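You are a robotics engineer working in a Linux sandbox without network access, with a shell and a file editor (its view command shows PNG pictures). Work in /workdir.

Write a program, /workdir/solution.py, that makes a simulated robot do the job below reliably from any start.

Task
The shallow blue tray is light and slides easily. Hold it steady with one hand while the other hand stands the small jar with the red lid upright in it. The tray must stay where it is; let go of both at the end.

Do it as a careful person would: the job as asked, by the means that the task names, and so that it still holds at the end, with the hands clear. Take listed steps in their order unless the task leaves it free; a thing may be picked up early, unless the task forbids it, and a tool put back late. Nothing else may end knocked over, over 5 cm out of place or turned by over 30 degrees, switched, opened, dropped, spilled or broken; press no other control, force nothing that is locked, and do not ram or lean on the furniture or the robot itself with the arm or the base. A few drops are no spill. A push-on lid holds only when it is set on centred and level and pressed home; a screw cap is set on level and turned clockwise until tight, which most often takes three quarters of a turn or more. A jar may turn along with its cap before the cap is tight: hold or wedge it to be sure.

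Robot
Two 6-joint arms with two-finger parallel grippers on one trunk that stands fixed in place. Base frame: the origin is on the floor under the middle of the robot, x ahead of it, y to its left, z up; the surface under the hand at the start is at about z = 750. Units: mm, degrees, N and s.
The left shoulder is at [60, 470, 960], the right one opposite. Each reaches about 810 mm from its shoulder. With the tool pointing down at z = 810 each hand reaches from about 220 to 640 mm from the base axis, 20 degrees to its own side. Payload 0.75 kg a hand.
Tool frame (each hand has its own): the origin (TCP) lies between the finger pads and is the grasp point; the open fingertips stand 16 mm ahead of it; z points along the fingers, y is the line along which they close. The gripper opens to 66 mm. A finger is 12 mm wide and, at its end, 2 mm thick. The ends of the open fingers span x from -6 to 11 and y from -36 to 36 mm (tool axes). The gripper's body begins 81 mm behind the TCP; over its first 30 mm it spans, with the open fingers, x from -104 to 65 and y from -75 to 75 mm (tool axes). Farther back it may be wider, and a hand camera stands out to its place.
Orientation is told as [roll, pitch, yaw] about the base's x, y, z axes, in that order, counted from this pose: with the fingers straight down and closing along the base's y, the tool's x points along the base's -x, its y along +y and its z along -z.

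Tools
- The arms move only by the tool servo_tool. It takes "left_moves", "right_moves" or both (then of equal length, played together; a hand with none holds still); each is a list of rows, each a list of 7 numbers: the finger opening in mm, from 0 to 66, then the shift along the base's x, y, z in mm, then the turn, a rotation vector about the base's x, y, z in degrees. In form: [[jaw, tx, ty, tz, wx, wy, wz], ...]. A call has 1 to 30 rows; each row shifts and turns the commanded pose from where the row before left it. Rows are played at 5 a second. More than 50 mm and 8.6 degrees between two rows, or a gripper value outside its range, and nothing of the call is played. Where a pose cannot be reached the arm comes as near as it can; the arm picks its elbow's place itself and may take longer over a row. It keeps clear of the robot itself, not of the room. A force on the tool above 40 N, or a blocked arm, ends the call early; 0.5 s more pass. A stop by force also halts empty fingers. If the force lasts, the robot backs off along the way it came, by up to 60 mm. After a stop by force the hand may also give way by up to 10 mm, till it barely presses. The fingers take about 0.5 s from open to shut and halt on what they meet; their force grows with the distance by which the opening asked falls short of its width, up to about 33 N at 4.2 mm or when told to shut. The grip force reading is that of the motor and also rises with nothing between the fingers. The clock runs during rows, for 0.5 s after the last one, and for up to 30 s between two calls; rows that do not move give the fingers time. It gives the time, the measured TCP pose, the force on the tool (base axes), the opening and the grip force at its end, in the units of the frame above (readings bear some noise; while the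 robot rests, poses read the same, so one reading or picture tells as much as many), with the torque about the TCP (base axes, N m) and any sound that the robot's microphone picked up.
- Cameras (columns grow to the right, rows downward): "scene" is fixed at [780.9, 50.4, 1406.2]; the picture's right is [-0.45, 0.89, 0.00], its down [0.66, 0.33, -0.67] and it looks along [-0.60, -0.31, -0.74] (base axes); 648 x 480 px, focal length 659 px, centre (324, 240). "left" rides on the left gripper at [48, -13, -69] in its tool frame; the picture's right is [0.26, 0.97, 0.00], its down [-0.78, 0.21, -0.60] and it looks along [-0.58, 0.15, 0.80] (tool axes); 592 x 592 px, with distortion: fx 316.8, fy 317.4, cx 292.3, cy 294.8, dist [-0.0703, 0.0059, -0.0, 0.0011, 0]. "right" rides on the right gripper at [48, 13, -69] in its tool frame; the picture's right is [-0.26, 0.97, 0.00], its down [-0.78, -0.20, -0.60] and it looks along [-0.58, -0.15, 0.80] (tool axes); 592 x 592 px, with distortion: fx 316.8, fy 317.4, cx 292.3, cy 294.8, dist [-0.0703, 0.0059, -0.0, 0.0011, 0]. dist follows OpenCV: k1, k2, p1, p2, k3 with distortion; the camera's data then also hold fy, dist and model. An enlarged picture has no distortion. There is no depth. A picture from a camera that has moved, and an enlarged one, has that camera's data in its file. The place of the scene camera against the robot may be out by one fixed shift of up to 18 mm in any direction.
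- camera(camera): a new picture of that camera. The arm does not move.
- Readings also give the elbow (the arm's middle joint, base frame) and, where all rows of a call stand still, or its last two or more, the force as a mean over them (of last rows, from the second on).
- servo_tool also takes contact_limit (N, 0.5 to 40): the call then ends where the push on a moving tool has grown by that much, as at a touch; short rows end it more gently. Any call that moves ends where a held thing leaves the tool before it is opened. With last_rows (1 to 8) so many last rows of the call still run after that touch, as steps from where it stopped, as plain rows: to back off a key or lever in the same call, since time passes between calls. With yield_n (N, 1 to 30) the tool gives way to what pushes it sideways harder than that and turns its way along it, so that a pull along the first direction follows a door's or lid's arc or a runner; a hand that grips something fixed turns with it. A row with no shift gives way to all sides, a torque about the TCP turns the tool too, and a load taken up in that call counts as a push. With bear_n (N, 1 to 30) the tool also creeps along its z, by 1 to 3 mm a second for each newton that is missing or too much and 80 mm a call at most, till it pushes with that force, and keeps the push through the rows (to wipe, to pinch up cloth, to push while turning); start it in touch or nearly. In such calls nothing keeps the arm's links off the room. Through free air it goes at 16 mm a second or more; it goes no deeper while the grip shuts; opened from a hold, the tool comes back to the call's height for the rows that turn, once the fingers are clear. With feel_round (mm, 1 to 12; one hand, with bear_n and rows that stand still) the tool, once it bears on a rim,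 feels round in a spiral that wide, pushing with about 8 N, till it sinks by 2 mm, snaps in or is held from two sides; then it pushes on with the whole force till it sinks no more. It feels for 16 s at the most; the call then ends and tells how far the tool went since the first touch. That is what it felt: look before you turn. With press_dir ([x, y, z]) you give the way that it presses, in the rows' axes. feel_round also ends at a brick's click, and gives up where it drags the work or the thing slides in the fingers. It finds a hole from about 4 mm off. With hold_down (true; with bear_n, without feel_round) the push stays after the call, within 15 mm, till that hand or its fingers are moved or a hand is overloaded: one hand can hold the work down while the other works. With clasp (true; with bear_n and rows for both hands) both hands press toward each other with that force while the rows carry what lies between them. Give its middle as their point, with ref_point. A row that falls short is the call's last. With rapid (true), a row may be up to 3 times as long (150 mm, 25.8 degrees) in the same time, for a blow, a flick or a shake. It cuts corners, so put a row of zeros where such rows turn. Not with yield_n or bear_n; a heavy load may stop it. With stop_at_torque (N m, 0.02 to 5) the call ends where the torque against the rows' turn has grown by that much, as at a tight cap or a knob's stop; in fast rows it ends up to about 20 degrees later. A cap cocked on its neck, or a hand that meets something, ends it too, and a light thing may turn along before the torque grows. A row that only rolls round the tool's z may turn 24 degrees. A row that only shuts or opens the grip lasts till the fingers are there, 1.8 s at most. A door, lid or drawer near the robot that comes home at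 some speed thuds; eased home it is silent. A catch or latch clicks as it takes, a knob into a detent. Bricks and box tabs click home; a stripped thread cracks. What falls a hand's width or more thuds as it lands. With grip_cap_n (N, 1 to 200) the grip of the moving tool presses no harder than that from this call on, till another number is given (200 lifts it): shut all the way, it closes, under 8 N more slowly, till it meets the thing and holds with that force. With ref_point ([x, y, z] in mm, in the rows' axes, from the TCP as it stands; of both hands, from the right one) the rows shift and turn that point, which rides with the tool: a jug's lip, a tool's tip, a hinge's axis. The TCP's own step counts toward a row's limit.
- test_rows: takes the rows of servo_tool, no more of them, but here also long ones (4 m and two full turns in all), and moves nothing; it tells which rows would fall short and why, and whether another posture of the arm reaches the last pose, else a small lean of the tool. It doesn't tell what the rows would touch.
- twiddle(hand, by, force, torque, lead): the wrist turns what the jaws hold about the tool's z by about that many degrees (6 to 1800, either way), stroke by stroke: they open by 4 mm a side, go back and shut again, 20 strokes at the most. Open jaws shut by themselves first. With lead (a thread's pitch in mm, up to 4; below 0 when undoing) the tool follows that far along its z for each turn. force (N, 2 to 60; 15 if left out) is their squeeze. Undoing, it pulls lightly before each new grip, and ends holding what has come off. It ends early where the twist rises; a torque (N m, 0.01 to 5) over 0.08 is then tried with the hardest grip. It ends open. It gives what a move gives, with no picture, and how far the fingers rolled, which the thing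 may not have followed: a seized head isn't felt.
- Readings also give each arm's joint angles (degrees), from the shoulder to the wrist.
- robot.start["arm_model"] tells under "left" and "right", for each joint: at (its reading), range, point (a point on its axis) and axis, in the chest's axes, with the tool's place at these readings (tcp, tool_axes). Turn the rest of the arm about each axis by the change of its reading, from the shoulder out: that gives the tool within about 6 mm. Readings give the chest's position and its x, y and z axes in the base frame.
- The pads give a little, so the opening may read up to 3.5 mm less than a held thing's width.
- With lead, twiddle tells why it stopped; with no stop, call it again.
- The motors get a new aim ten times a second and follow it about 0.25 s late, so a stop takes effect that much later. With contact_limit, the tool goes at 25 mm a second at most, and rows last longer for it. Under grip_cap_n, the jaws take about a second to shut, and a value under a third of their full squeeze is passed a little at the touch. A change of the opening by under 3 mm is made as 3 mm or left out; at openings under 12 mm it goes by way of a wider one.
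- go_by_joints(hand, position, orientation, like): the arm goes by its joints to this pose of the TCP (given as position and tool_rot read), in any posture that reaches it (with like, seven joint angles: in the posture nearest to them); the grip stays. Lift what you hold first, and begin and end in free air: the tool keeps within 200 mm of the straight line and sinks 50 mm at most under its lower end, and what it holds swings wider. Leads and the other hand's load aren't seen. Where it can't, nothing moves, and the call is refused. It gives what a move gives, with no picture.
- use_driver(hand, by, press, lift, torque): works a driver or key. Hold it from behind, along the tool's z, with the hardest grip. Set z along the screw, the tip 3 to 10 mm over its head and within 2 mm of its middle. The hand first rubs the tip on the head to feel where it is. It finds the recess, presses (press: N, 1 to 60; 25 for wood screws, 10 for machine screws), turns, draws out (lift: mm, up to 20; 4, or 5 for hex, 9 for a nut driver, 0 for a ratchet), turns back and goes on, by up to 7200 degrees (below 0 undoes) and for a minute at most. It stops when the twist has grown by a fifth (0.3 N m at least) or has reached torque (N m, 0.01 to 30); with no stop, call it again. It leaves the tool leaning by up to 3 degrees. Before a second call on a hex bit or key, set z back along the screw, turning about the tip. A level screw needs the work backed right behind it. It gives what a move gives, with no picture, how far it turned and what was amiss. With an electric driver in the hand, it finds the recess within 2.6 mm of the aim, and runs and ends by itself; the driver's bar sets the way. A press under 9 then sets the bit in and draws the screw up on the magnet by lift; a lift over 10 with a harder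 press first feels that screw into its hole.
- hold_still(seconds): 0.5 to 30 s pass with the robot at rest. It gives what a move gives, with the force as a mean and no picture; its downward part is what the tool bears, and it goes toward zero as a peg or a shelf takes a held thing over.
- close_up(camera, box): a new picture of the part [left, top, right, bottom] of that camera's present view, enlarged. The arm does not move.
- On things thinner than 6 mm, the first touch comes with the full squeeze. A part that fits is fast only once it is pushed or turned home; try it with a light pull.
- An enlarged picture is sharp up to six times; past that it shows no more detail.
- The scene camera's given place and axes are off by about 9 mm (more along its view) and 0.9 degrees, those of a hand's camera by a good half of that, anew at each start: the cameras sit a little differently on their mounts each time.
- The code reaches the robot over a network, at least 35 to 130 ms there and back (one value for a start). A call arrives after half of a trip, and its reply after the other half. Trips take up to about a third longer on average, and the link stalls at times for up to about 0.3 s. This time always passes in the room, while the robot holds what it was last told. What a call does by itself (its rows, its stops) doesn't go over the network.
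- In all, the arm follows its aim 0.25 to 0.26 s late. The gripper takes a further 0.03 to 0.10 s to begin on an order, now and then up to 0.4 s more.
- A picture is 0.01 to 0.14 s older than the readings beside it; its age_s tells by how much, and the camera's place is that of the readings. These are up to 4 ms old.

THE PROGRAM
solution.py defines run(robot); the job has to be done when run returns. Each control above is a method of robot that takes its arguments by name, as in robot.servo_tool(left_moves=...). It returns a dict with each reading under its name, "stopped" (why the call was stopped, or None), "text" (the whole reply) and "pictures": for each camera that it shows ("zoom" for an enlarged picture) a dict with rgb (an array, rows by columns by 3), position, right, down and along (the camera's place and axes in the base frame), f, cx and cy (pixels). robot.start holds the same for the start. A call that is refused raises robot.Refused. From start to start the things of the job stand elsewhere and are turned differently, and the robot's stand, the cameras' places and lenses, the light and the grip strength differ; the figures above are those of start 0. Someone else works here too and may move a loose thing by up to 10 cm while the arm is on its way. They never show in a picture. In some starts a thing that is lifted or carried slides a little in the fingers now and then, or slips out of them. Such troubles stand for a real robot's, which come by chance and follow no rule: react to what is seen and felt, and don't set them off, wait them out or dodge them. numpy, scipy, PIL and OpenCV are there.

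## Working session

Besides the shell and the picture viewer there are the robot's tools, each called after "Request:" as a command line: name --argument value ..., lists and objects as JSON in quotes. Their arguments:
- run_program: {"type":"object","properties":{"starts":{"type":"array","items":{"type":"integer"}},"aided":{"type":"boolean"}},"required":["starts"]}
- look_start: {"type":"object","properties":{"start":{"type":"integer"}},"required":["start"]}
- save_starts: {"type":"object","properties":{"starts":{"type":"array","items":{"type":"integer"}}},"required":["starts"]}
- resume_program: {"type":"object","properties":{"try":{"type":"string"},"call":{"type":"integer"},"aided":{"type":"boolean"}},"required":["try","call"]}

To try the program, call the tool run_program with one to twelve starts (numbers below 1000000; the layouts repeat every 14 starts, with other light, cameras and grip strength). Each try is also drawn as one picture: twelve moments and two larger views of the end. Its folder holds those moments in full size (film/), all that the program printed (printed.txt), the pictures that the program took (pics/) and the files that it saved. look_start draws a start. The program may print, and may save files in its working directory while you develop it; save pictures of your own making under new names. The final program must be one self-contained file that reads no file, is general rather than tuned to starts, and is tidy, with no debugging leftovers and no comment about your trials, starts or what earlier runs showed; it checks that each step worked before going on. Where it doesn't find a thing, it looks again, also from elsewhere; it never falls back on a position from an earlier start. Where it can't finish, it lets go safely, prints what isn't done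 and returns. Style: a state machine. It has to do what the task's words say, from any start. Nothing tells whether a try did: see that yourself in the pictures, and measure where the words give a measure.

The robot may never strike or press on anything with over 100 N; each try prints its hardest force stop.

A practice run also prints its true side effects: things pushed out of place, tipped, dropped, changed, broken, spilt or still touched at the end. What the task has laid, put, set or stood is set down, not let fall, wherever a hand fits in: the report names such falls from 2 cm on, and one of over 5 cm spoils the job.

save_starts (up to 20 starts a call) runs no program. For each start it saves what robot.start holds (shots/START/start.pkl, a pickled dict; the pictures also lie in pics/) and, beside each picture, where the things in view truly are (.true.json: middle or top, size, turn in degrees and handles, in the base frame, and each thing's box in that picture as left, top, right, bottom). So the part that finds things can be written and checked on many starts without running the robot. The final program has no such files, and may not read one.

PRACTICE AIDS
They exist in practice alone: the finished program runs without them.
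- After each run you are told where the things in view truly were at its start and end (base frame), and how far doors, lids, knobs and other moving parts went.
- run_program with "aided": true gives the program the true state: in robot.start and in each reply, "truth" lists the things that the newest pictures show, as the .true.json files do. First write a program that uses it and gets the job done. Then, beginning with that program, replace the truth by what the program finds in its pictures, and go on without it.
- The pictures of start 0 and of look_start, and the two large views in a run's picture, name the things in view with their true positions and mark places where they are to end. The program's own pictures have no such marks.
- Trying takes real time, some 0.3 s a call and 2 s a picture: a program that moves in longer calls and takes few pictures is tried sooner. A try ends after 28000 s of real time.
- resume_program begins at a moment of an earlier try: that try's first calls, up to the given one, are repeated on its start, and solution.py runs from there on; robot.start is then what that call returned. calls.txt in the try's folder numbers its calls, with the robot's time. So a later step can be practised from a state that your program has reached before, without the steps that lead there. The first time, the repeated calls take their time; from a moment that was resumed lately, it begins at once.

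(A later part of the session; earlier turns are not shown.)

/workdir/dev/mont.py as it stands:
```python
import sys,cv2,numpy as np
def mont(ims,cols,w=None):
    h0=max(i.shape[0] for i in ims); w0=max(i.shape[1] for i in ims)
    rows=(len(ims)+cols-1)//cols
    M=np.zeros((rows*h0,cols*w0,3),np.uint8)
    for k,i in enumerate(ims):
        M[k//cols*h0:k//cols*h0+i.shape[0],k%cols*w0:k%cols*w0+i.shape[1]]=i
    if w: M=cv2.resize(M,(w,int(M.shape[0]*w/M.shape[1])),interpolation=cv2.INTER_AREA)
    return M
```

View /workdir/dev/m_left.png

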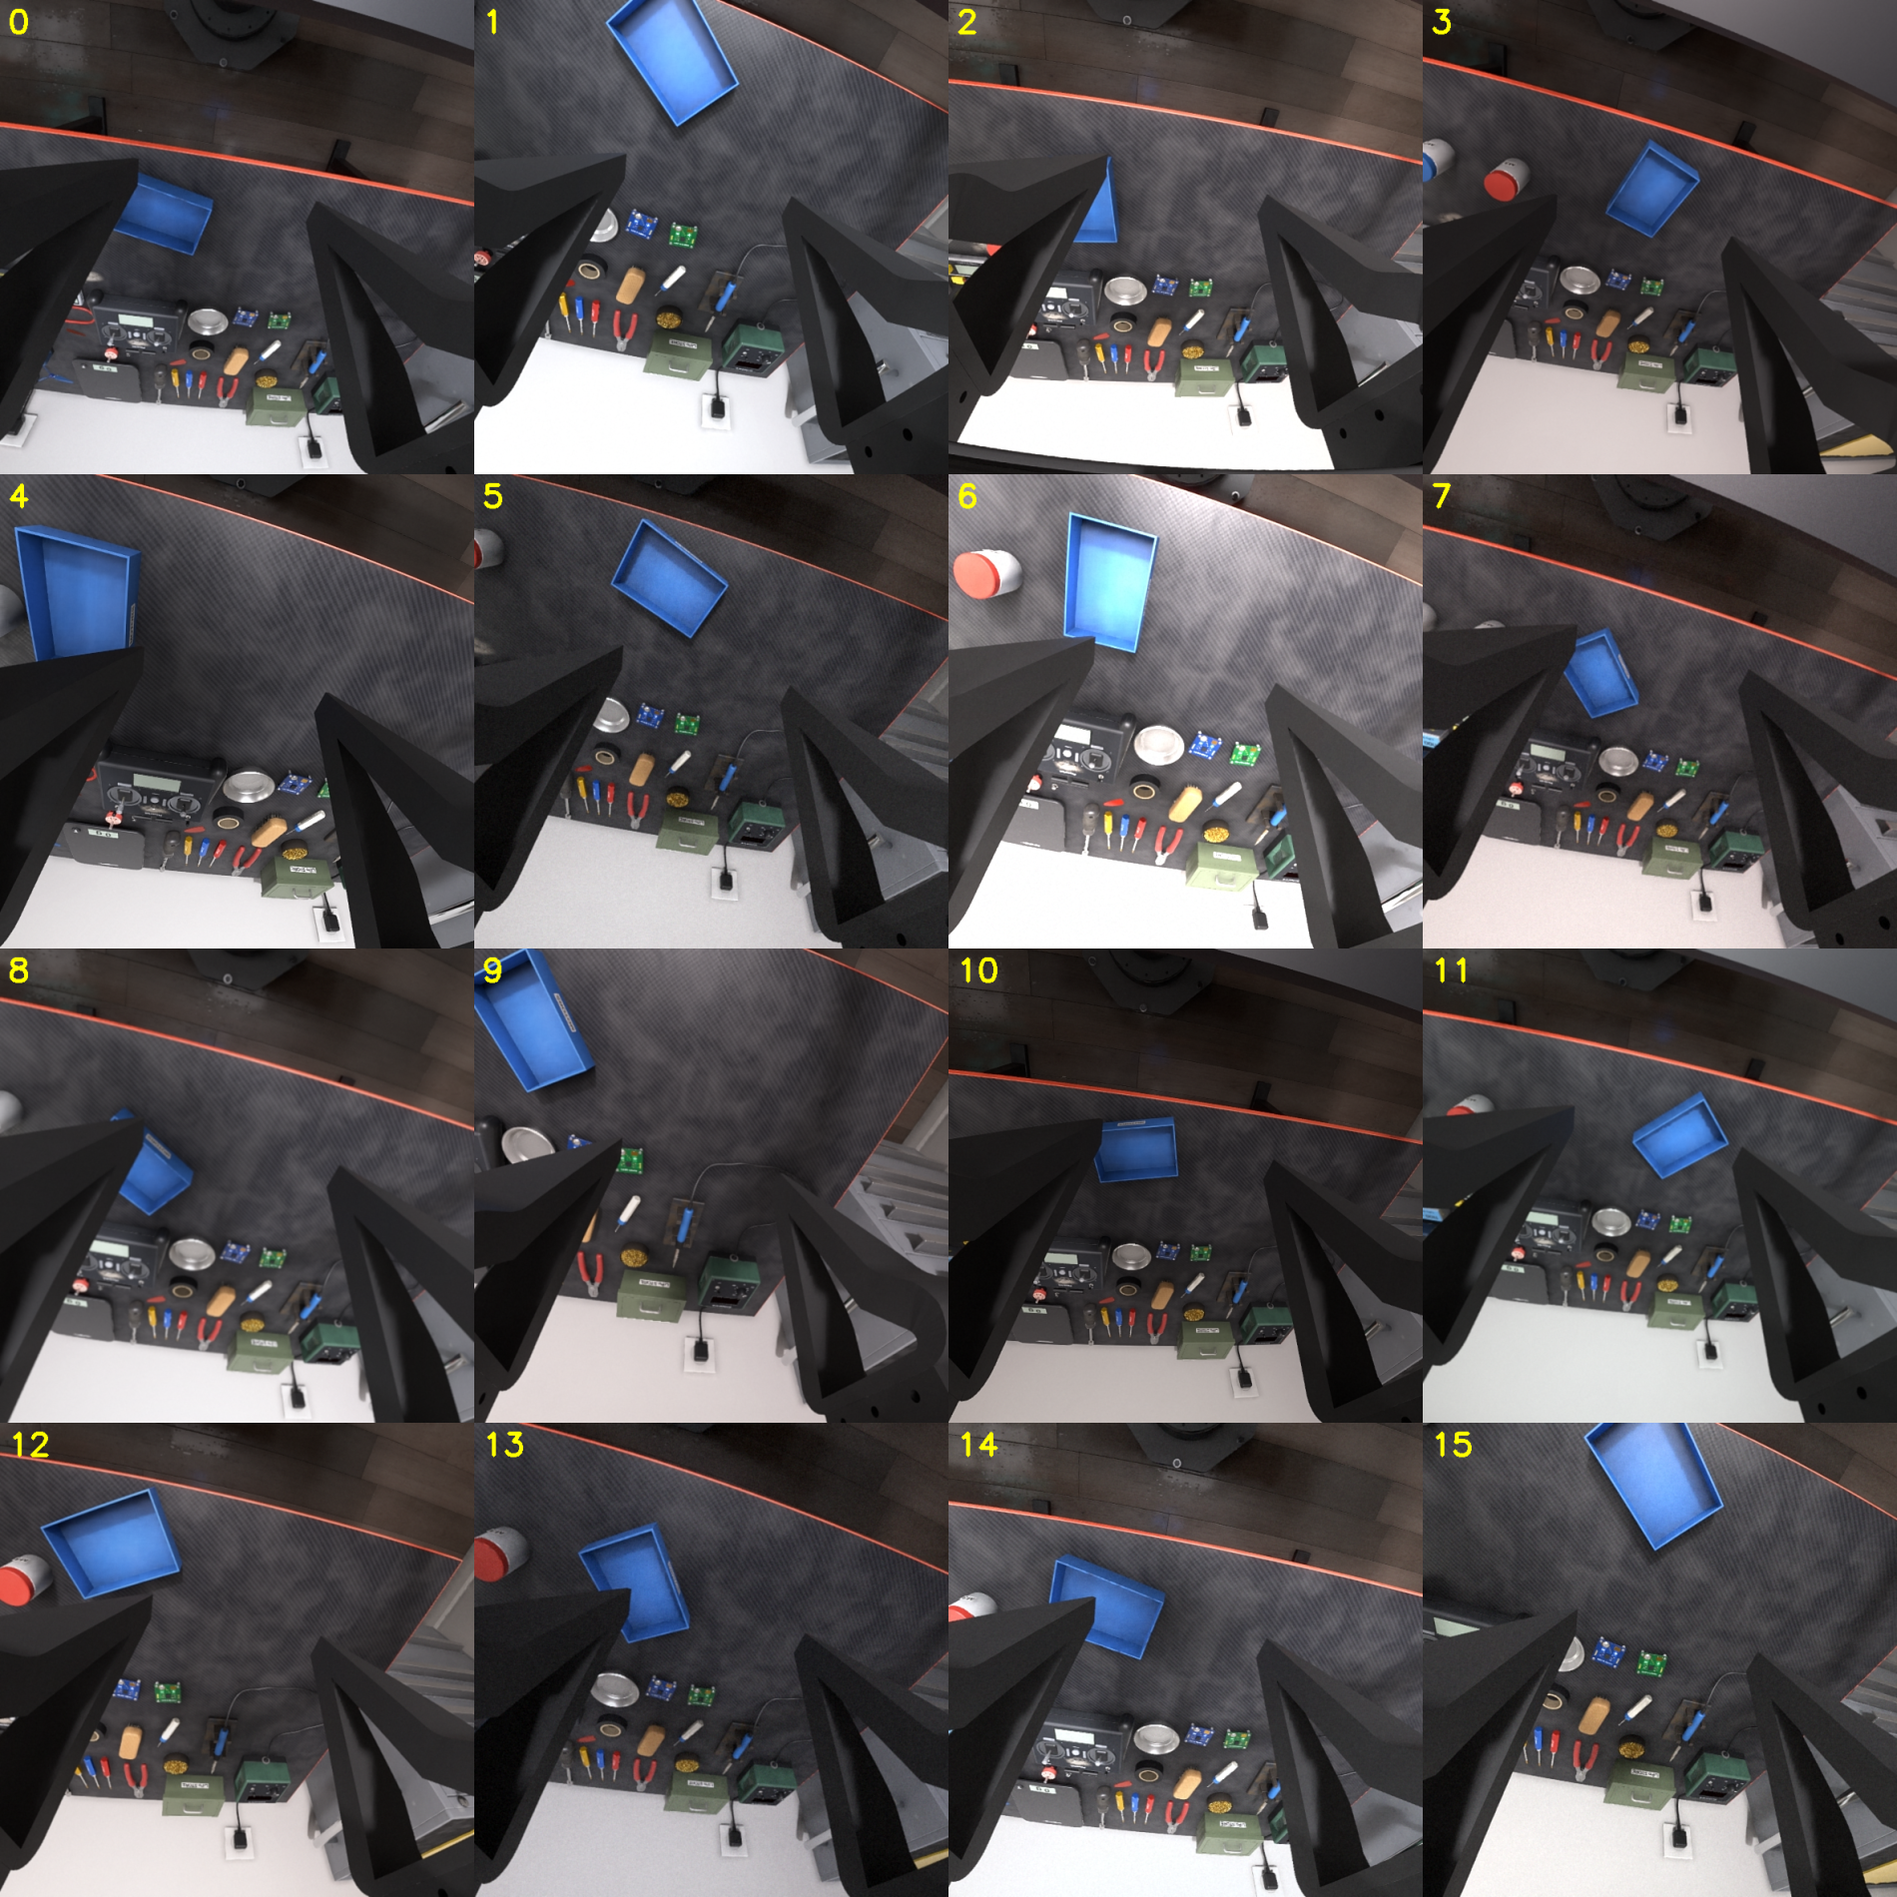

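View /workdir/dev/m_right.png

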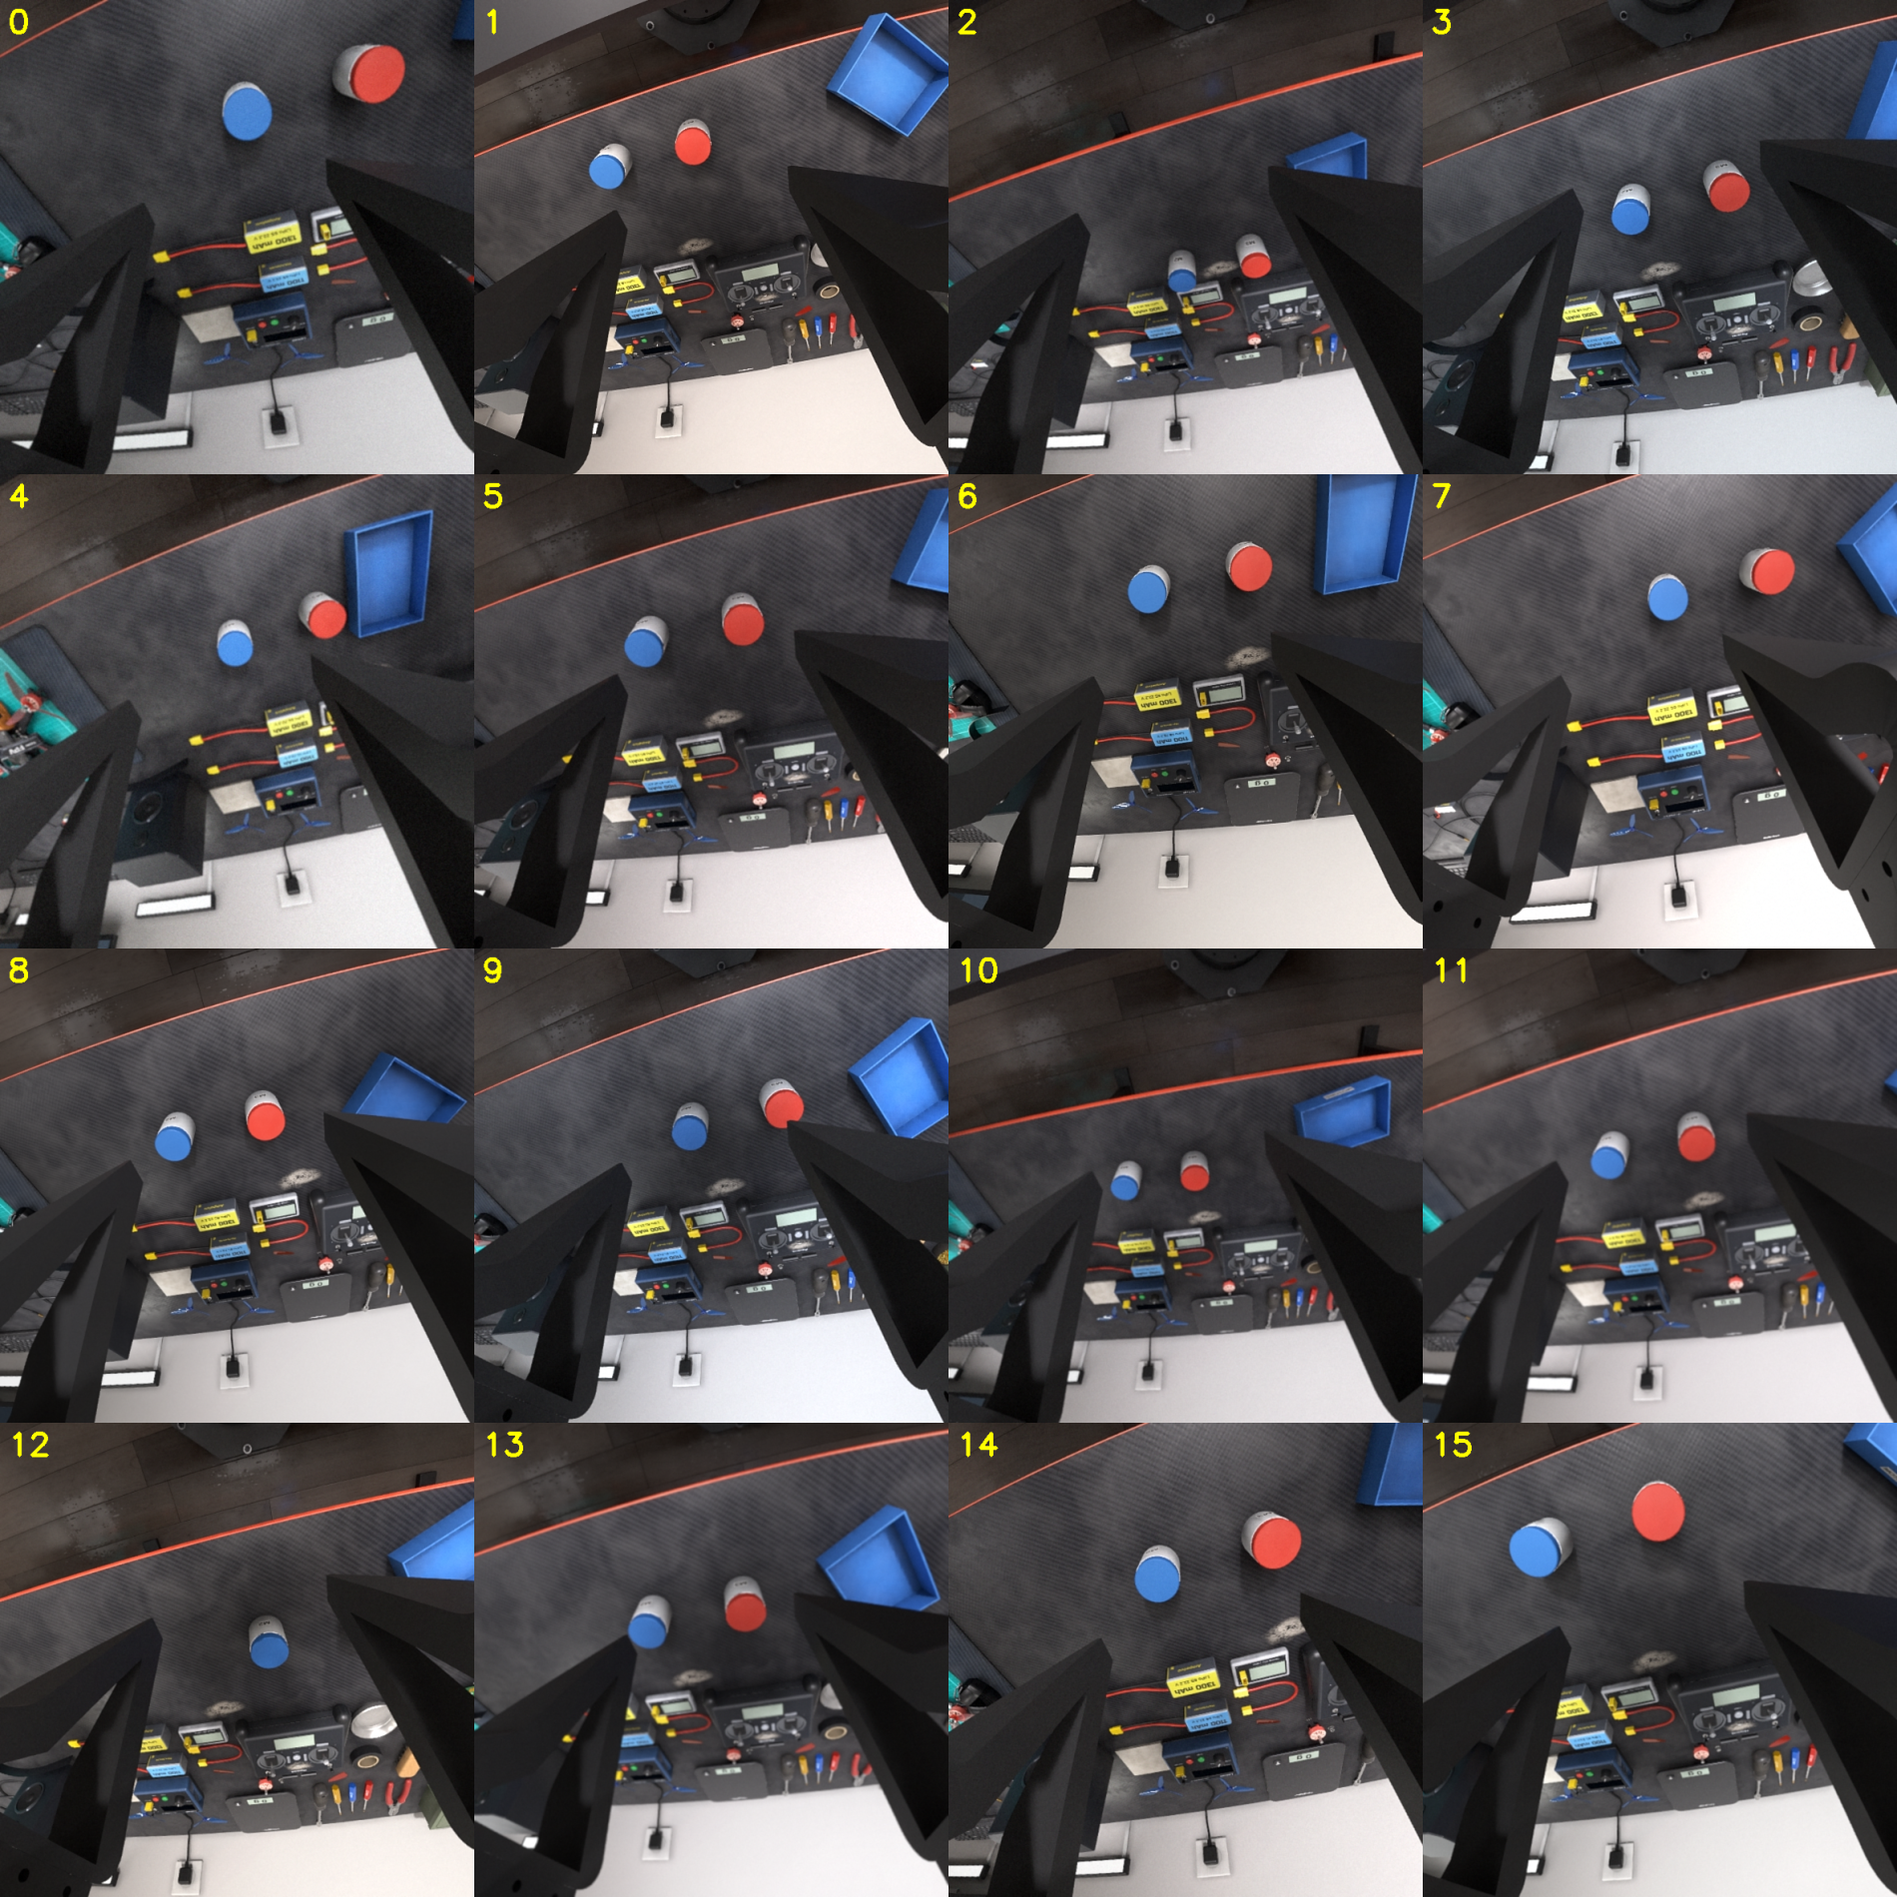

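```bash
cd /workdir; cat > solution.py <<'E'
import numpy as np, pickle
from scipy.spatial.transform import Rotation as Rot
R0=np.diag([-1.,1,-1])
def rot(rpy): return Rot.from_euler('xyz',rpy,degrees=True).as_matrix()@R0
def run(robot):
    log=[]
    def keep(tag,r):
        log.append((tag,r)); print('==',tag); print(r['text']); print(list(r.get('pictures',{}).keys())); return r
    r=robot.start
    keep('still',robot.servo_tool(left_moves=[[66,0,0,0,0,0,0]]*2))
    keep('still',robot.servo_tool(left_moves=[[66,0,0,0,0,0,0]]*2))
    keep('down',robot.servo_tool(left_moves=[[66,10,10,-20,0,0,0]]*5))
    keep('still',robot.servo_tool(left_moves=[[66,0,0,0,0,0,0]]*2))
    keep('x2',robot.servo_tool(left_moves=[[66,2,0,0,0,0,0]]))
    keep('x2',robot.servo_tool(left_moves=[[66,2,0,0,0,0,0]]))
    keep('x-2',robot.servo_tool(left_moves=[[66,-2,0,0,0,0,0]]))
    keep('x-2',robot.servo_tool(left_moves=[[66,-2,0,0,0,0,0]]))
    keep('x-2',robot.servo_tool(left_moves=[[66,-2,0,0,0,0,0]]))
    keep('cam',robot.camera(camera='scene'))
    keep('zoom',robot.close_up(camera='scene',box=[200,60,560,420]))
    keep('test',robot.test_rows(left_moves=[[66,0,-350,100,0,0,0]]))
    keep('test',robot.test_rows(left_moves=[[66,0,-50,100,0,0,0]]+[[66,0,-20,0,0,0,0]]*15))
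    keep('test',robot.test_rows(left_moves=[[66,500,0,0,0,0,0]]))
    keep('test',robot.test_rows(left_moves=[[66,10,0,0,0,0,0]]))
    keep('yaw',robot.servo_tool(left_moves=[[66,0,0,0,0,0,-7.5]]*12))
    keep('zoom',robot.close_up(camera='scene',box=[200,60,560,420]))
    keep('shut',robot.servo_tool(left_moves=[[0,0,0,0,0,0,0]]))
    keep('zoom',robot.close_up(camera='scene',box=[200,60,560,420]))
    keep('yaw',robot.servo_tool(left_moves=[[66,0,0,8,0,0,7.5]]*12))
    keep('lean',robot.servo_tool(left_moves=[[66,10,0,0,0,-7.5,0]]*8,right_moves=[[66,10,0,0,0,-7.5,0]]*8))
    for j in [50,35,20,0]:
        keep('jaw',robot.servo_tool(left_moves=[[j,0,0,0,0,0,0]]*2,right_moves=[[j,0,0,0,0,0,0]]*2))
    pickle.dump(log,open('log.pkl','wb'))
E
```

```text
(no output)
```

Request:
run_program --starts '[8]' --aided true

```text
start 8: the program ran to its end; ended at 23 s after 25 calls; force stops 0; side effects: none; picture: runs/002_start8/film.png
truly, at the start (base frame, mm): blue motor tray middle [519.0, -53.0, 767.0], turned -126.0 degrees; M3 parts jar middle [480.0, -239.0, 777.0], turned -90.0 degrees; blue motor tray top [519.0, -53.0, 752.0], turned -126.0 degrees; red jar lid middle [480.0, -239.0, 802.0], turned -90.0 degrees; blue jar lid middle [480.0, -359.0, 802.0], turned -90.0 degrees; M2 parts jar middle [480.0, -359.0, 777.0], turned -90.0 degrees; yellow battery middle [645.0, -350.0, 768.0], turned -90.0 degrees; battery checker middle [665.0, -250.0, 766.0], turned 0.0 degrees; yellow battery black lead middle [643.0, -451.0, 758.0]; radio pitch stick middle [726.0, -136.0, 814.0], turned to -0.0 degrees (shut -25.0, open 25.0); yellow battery red lead middle [650.0, -451.0, 762.0]; parts dish middle [685.0, 52.0, 762.0], turned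 -90.0 degrees; circuit board middle [675.0, 130.0, 756.0], turned -98.0 degrees; charge lead plug middle [712.0, -286.0, 754.0], turned 180.0 degrees; radio throttle stick middle [714.0, -44.0, 811.0], turned to -25.0 degrees (shut -25.0, open 25.0); radio roll gimbal middle [726.0, -136.0, 788.0], turned to 0.0 degrees (shut -25.0, open 25.0)
truly, at the end (base frame, mm): blue motor tray middle [519.0, -53.0, 767.0], turned -126.0 degrees; M3 parts jar middle [480.0, -239.0, 777.0], turned -90.0 degrees; blue motor tray top [519.0, -53.0, 752.0], turned -126.0 degrees; red jar lid middle [480.0, -239.0, 802.0], turned -90.0 degrees; blue jar lid middle [480.0, -359.0, 802.0], turned -90.0 degrees; M2 parts jar middle [480.0, -359.0, 777.0], turned -90.0 degrees; circuit board middle [675.0, 130.0, 756.0], turned -98.0 degrees; parts dish middle [685.0, 52.0, 762.0], turned -90.0 degrees; circuit board middle [675.0, 205.0, 756.0], turned -84.0 degrees; yellow battery middle [645.0, -350.0, 768.0], turned -90.0 degrees; radio throttle stick middle [714.0, -44.0, 811.0], turned to -25.0 degrees (shut -25.0, open 25.0); battery checker middle [665.0, -250.0, 766.0], turned 0.0 degrees; radio yaw gimbal middle [726.0, -44.0, 788.0], turned to 0.0 degrees (shut -25.0, open 25.0); radio pitch stick middle [726.0, -136.0, 814.0], turned to -0.0 degrees (shut -25.0, open 25.0); radio arm switch middle [759.0, -32.0, 803.0], turned to -20.0 degrees (shut -20.0, open 20.0); radio power button middle [722.0, -90.0, 792.0], slid to -0.0 (shut 0.0, open 2.0)
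truly, parts that move: radio pitch stick turns from -25 (shut) to 25 (open) degrees: -0 at the start, -0 to -0 on the way, -0 at the end; radio throttle stick turns from -25 (shut) to 25 (open) degrees: -25 at the start, -25 to -25 on the way, -25 at the end; radio roll gimbal turns from -25 (shut) to 25 (open) degrees: 0 at the start, 0 to 0 on the way, 0 at the end; radio yaw gimbal turns from -25 (shut) to 25 (open) degrees: 0 at the start, 0 to 0 on the way, 0 at the end; radio power button slides from 0 (shut) to 2 (open) mm: -0 at the start, -0 to -0 on the way, -0 at the end; radio arm switch turns from -20 (shut) to 20 (open) degrees: -20 at the start, -20 to -20 on the way, -20 at the end
pper_width: 34.9
left_grasp_force: 0.1
left_joint angles: [56.5, 23.0, 0.0, 87.9, -66.2, 51.7, 91.6]
left_elbow: [155.0, 327.3, 1213.2]
right_position: [473.3, -266.2, 1032.5]
right_tool_rot: [-1.1, -59.7, 0.6]
right_wrist_force: [5.9, 5.5, 3.1]
right_mean force: [5.66, 5.45, 3.1]
right_torque: [-0.14, 0.04, -0.42]
right_gripper_width: 35.0
right_grasp_force: 0.1
right_joint angles: [40.5, -2.6, 0.0, 118.1, -72.8, 36.5, 92.0]
right_elbow: [95.0, -440.1, 1262.1]
left joints allow a turn about the tool's z of: [260.0, -80.0]
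right joints allow a turn about the tool's z of: [80.0, -260.0]
chest position: [0.1, -0.0, 960.1]
chest axes: [[1.0, 0.0, 0.0], [0.0, 1.0, 0.0], [0.0, 0.0, 1.0]]
[]
== jaw
time: 21.6
left_position: [479.9, 94.2, 1003.0]
left_tool_rot: [2.5, -58.9, -2.5]
left_wrist_force: [4.4, -5.6, -2.1]
left_mean force: [5.75, -6.62, -2.19]
left_torque: [-0.19, 0.05, -0.29]
left_gripper_width: 19.7
left_grasp_force: 0.1
left_joint angles: [56.6, 22.9, 0.0, 88.0, -66.2, 51.8, 91.6]
left_elbow: [155.0, 327.3, 1213.2]
right_position: [472.4, -266.2, 1031.0]
right_tool_rot: [-1.6, -59.3, 1.2]
right_wrist_force: [4.0, 3.1, -0.4]
right_mean force: [3.61, 3.49, 0.52]
right_torque: [-0.19, -0.08, -0.24]
right_gripper_width: 20.1
right_grasp_force: 0.1
right_joint angles: [40.5, -2.6, 0.0, 118.1, -72.1, 36.4, 91.2]
right_elbow: [95.0, -440.1, 1262.1]
left joints allow a turn about the tool's z of: [260.0, -80.0]
right joints allow a turn about the tool's z of: [80.0, -260.0]
chest position: [0.1, -0.0, 960.1]
chest axes: [[1.0, 0.0, 0.0], [0.0, 1.0, 0.0], [0.0, 0.0, 1.0]]
[]
== jaw
time: 22.8
left_position: [479.5, 94.0, 1003.2]
left_tool_rot: [2.6, -58.9, -2.5]
left_wrist_force: [4.8, -4.1, -3.2]
left_mean force: [4.95, -5.06, -2.7]
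left_torque: [-0.18, 0.13, -0.31]
left_gripper_width: 0.0
left_grasp_force: 25.2
left_joint angles: [56.7, 22.9, 0.0, 88.0, -66.2, 51.9, 91.6]
left_elbow: [154.0, 327.1, 1212.8]
right_position: [472.3, -265.0, 1031.0]
right_tool_rot: [-1.2, -59.2, 1.2]
right_wrist_force: [2.8, 4.6, 0.4]
right_mean force: [3.13, 4.71, -0.02]
right_torque: [-0.23, -0.03, -0.36]
right_gripper_width: 0.0
right_grasp_force: 26.1
right_joint angles: [40.5, -2.6, 0.0, 118.1, -72.0, 36.1, 91.2]
right_elbow: [95.0, -440.1, 1262.1]
left joints allow a turn about the tool's z of: [260.0, -80.0]
right joints allow a turn about the tool's z of: [80.0, -260.0]
chest position: [0.1, -0.0, 960.1]
chest axes: [[1.0, 0.0, 0.0], [0.0, 1.0, 0.0], [0.0, 0.0, 1.0]]
[]
```

```bash
cd /workdir; ls -R runs/002_start8 | head -50; grep -v -E "^(right_|chest|right joints)" runs/002_start8/printed.txt | cut -c1-600 | grep -v -E "torque|elbow|grasp_force|allow" | head -170
```

```text
runs/002_start8:
calls.txt
film
film.png
log.pkl
pics
printed.txt
solution.py

runs/002_start8/film:
00_0s.png
01_0s.png
02_5s.png
03_5s.png
04_8s.png
05_8s.png
06_16s.png
07_16s.png
08_22s.png
09_22s.png
10_23s.png
11_23s.png

runs/002_start8/pics:
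000_left.json
000_left.png
000_right.json
000_right.png
000_scene.json
000_scene.png
011_scene.json
011_scene.png
012_zoom.json
012_zoom.png
018_zoom.json
018_zoom.png
020_zoom.json
020_zoom.png
== still
time: 1.0
left_position: [351.9, 43.2, 1015.3]
left_tool_rot: [0.8, 0.3, 0.0]
left_wrist_force: [-2.8, 5.3, -3.2]
left_mean force: [-2.84, 4.61, -2.65]
left_gripper_width: 66.0
left_joint angles: [55.7, 35.7, 0.0, 45.4, -0.2, 99.7, 55.6]
[]
== still
time: 1.9
left_position: [351.8, 43.2, 1015.3]
left_tool_rot: [0.8, 0.3, 0.0]
left_wrist_force: [-3.1, 5.9, -2.6]
left_mean force: [-3.29, 5.25, -3.06]
left_gripper_width: 66.0
left_joint angles: [55.7, 35.7, 0.0, 45.4, -0.2, 99.7, 55.6]
[]
== down
time: 3.6
left_position: [398.0, 94.6, 905.8]
left_tool_rot: [1.6, 1.1, 0.0]
left_wrist_force: [14.8, -17.0, 1.0]
left_gripper_width: 66.0
left_joint angles: [48.1, 34.6, 0.0, 68.4, -0.2, 78.9, 48.0]
[]
== still
time: 4.5
left_position: [398.6, 95.1, 905.7]
left_tool_rot: [1.5, 1.2, -0.1]
left_wrist_force: [13.3, -16.2, 0.8]
left_mean force: [14.26, -16.58, 0.84]
left_gripper_width: 66.0
left_joint angles: [47.9, 34.6, 0.0, 68.4, -0.1, 78.9, 47.9]
[]
== x2
time: 5.3
left_position: [399.6, 96.5, 905.8]
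left_tool_rot: [1.5, 1.2, -0.1]
left_wrist_force: [-4.1, 3.6, -6.4]
left_gripper_width: 66.0
left_joint angles: [47.8, 34.6, 0.0, 68.5, -0.1, 78.9, 47.6]
[]
== x2
time: 6.1
left_position: [401.9, 96.7, 908.5]
left_tool_rot: [1.3, 1.1, -0.1]
left_wrist_force: [-8.5, 8.8, -5.3]
left_gripper_width: 66.0
left_joint angles: [47.5, 34.6, 0.0, 68.0, -0.1, 79.2, 47.4]
[]
== x-2
time: 6.8
left_position: [402.5, 96.0, 909.2]
left_tool_rot: [1.2, 1.0, -0.1]
left_wrist_force: [5.7, -6.1, -0.3]
left_gripper_width: 66.0
left_joint angles: [47.5, 34.6, 0.0, 67.8, -0.1, 79.2, 47.4]
[]
== x-2
time: 7.6
left_position: [401.4, 96.0, 908.6]
left_tool_rot: [1.3, 1.1, -0.1]
left_wrist_force: [15.3, -15.6, 1.1]
left_gripper_width: 66.0
left_joint angles: [47.6, 34.6, 0.0, 67.9, -0.1, 79.2, 47.5]
[]
== x-2
time: 8.4
left_position: [399.4, 96.6, 907.0]
left_tool_rot: [1.5, 1.3, -0.1]
left_wrist_force: [16.1, -17.8, 0.3]
left_gripper_width: 66.0
left_joint angles: [47.8, 34.6, 0.0, 68.3, -0.1, 79.1, 47.6]
[]
== cam
taken
['scene']
== zoom
1.33 times; it has an f, cx and cy of its own
['zoom']
== test
left hand would fall short: row 1 (row 1: the arm is stretched; short by 272.0 mm and 0.0 degrees; no clear posture reaches the last pose from here)
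[]
== test
left hand would fall short: row 2, 3, 4, 5, 6, 7, 8, 9, 10, 11, 12, 13, 14, 15, 16 (row 2: the arm is stretched; short by 18.0 mm and 0.0 degrees; no clear posture reaches the last pose from here)
[]
== test
left hand would fall short: row 1 (row 1: the arm is stretched; short by 394.0 mm and 0.0 degrees; no clear posture reaches the last pose from here)
[]
== test
every row is in reach
[]
== yaw
time: 11.7
left_position: [396.3, 96.5, 908.0]
left_tool_rot: [-2.1, 1.5, -89.8]
left_wrist_force: [-6.1, 7.8, -6.9]
left_gripper_width: 66.0
left_joint angles: [47.8, 34.5, 0.0, 68.3, 0.5, 79.8, -42.1]
[]
== zoom
1.33 times; it has an f, cx and cy of its own
['zoom']
== shut
time: 12.9
left_position: [396.2, 96.1, 908.5]
left_tool_rot: [-2.1, 1.4, -89.9]
left_wrist_force: [4.9, -5.8, -0.8]
left_mean force: [1.41, -2.23, -2.69]
left_gripper_width: 0.0
left_joint angles: [47.8, 34.4, 0.0, 68.3, 0.6, 79.8, -42.3]
[]
== zoom
1.33 times; it has an f, cx and cy of its own
['zoom']
== yaw
time: 15.9
left_position: [400.6, 92.6, 1002.5]
left_tool_rot: [1.3, 1.3, -0.5]
left_wrist_force: [-6.5, 7.1, -9.3]
left_gripper_width: 65.8
left_joint angles: [47.9, 33.7, 0.0, 51.5, 0.2, 96.7, 47.4]
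[]
== lean
time: 18.1
left_position: [480.4, 94.5, 1003.0]
left_tool_rot: [2.0, -58.6, -1.6]
left_wrist_force: [9.0, -15.4, -0.4]
left_gripper_width: 65.8
left_joint angles: [56.5, 23.0, 0.0, 87.6, -65.6, 51.9, 91.3]
[]
== jaw
time: 19.3
left_position: [480.4, 94.2, 1003.2]
left_tool_rot: [2.3, -58.9, -2.1]
left_wrist_force: [8.1, -13.2, 0.2]
left_mean force: [8.79, -13.99, -0.51]
left_gripper_width: 49.8
left_joint angles: [56.5, 23.0, 0.0, 87.8, -66.1, 51.8, 91.6]
[]
== jaw
time: 20.4
left_position: [480.3, 94.2, 1002.8]
left_tool_rot: [2.4, -58.9, -2.4]
left_wrist_force: [8.7, -13.6, 0.8]
left_mean force: [9.1, -14.02, -0.25]
left_gripper_width: 34.9
left_joint angles: [56.5, 23.0, 0.0, 87.9, -66.2, 51.7, 91.6]
[]
== jaw
time: 21.6
left_position: [479.9, 94.2, 1003.0]
left_tool_rot: [2.5, -58.9, -2.5]
left_wrist_force: [4.4, -5.6, -2.1]
left_mean force: [5.75, -6.62, -2.19]
left_gripper_width: 19.7
left_joint angles: [56.6, 22.9, 0.0, 88.0, -66.2, 51.8, 91.6]
[]
== jaw
time: 22.8
left_position: [479.5, 94.0, 1003.2]
left_tool_rot: [2.6, -58.9, -2.5]
left_wrist_force: [4.8, -4.1, -3.2]
left_mean force: [4.95, -5.06, -2.7]
left_gripper_width: 0.0
left_joint angles: [56.7, 22.9, 0.0, 88.0, -66.2, 51.9, 91.6]
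[]
```

```bash
cd /workdir; python3 -c "
import sys; sys.path.insert(0,'dev')
from mont import *
ims=[cv2.imread(f'runs/002_start8/pics/{n}_zoom.png') for n in ['012','018','020']]
ims=[(255*(i/255.)**0.6).astype(np.uint8) for i in ims]
print(ims[0].shape)
cv2.imwrite('dev/t.png',cv2.resize(mont(ims,3),None,fx=1.35,fy=1.35))
"
```

```text
(480, 648, 3)
```

View /workdir/dev/t.png

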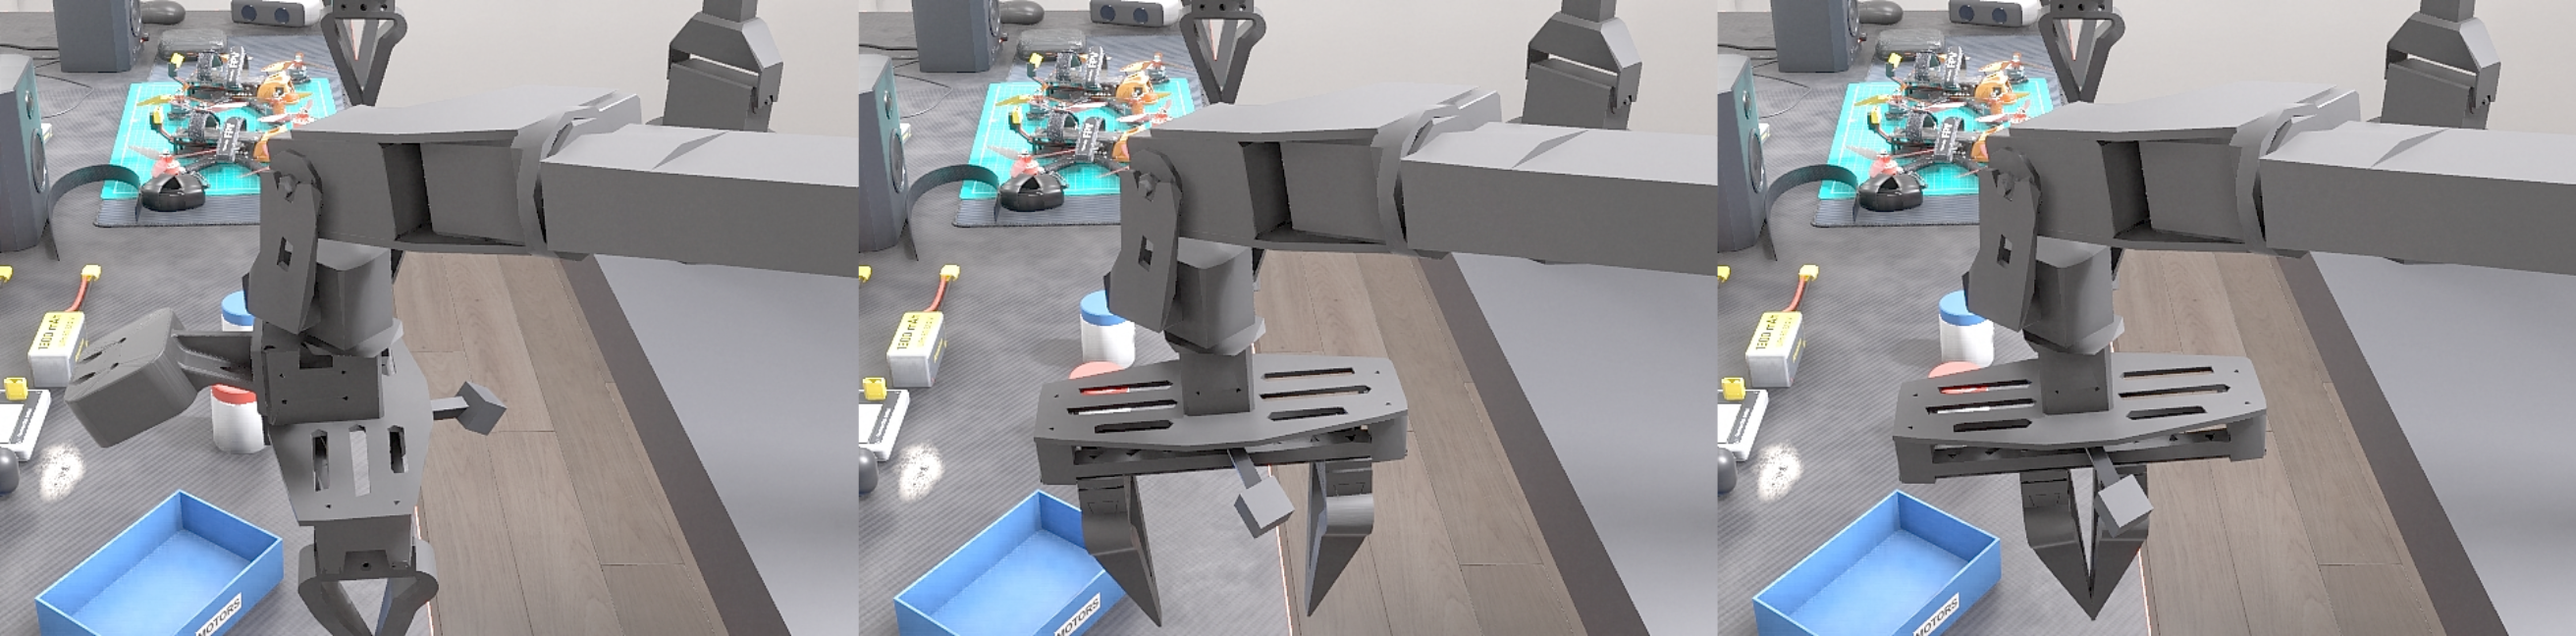

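View /workdir/runs/002_start8/film.png

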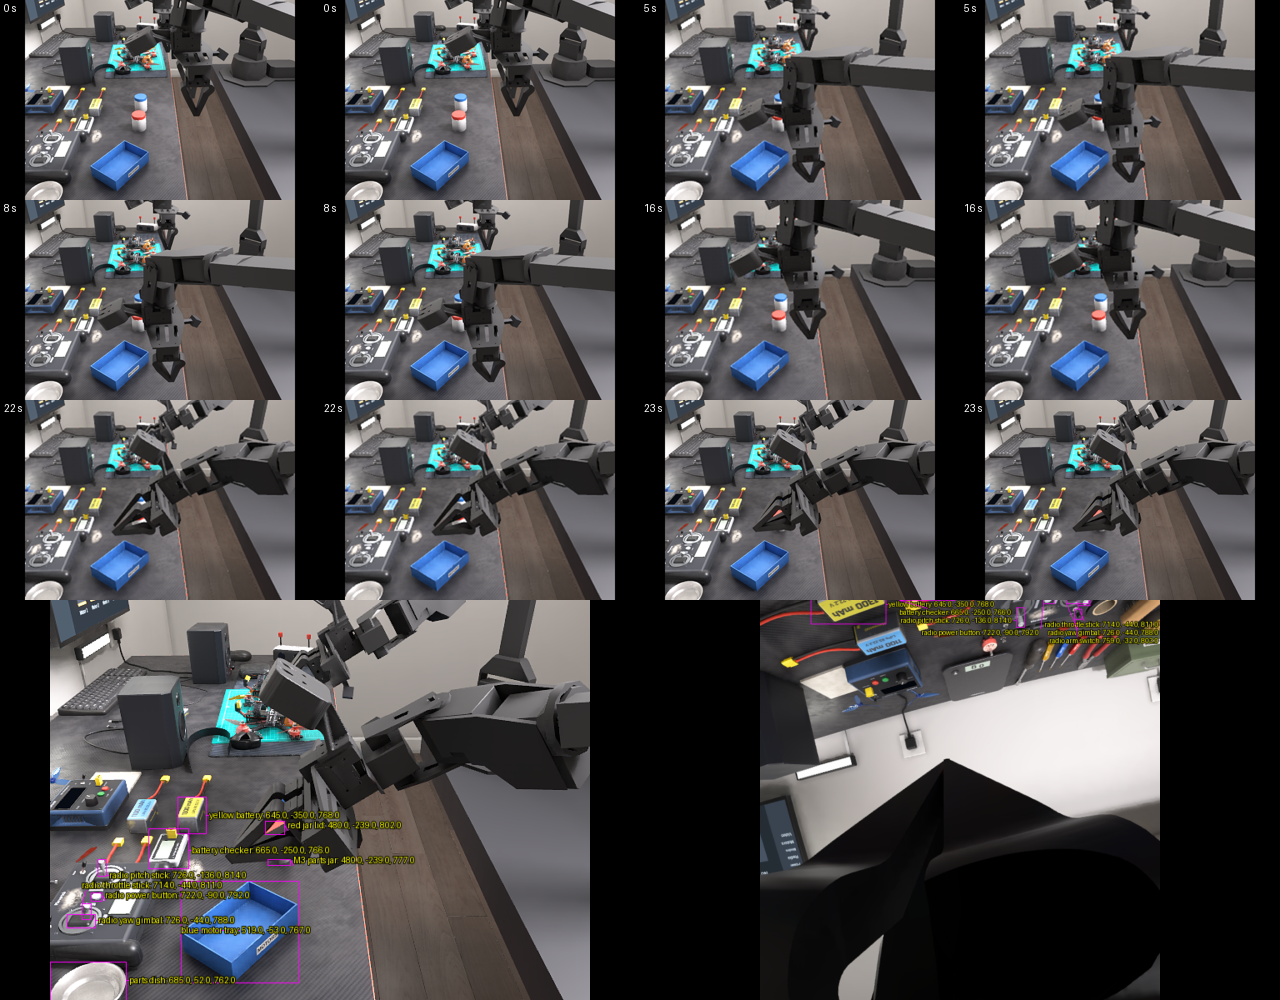

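```bash
cd /workdir; cat > solution.py <<'E'
import numpy as np, pickle
def run(robot):
    log=[]
    def keep(tag,r):
        log.append((tag,r)); return r
    s=robot.start
    dl=(np.array([520,330,1020])-s['left_position'])/10
    dr=(np.array([520,-230,1020])-s['right_position'])/10
    keep('lean',robot.servo_tool(left_moves=[[66,*dl,0,-7.2,0]]*10,right_moves=[[66,*dr,0,-7.2,0]]*10))
    for j in [66,45,25,0]:
        keep('jaw',robot.servo_tool(left_moves=[[j,0,0,0,0,0,0]]*3,right_moves=[[j,0,0,0,0,0,0]]*3))
        keep('left',robot.camera(camera='left'))
        keep('right',robot.camera(camera='right'))
    print({k:v for k,v in log[-1][1].items() if k not in('pictures','truth')})
    pickle.dump(log,open('log.pkl','wb'))
E
```

```text
(no output)
```

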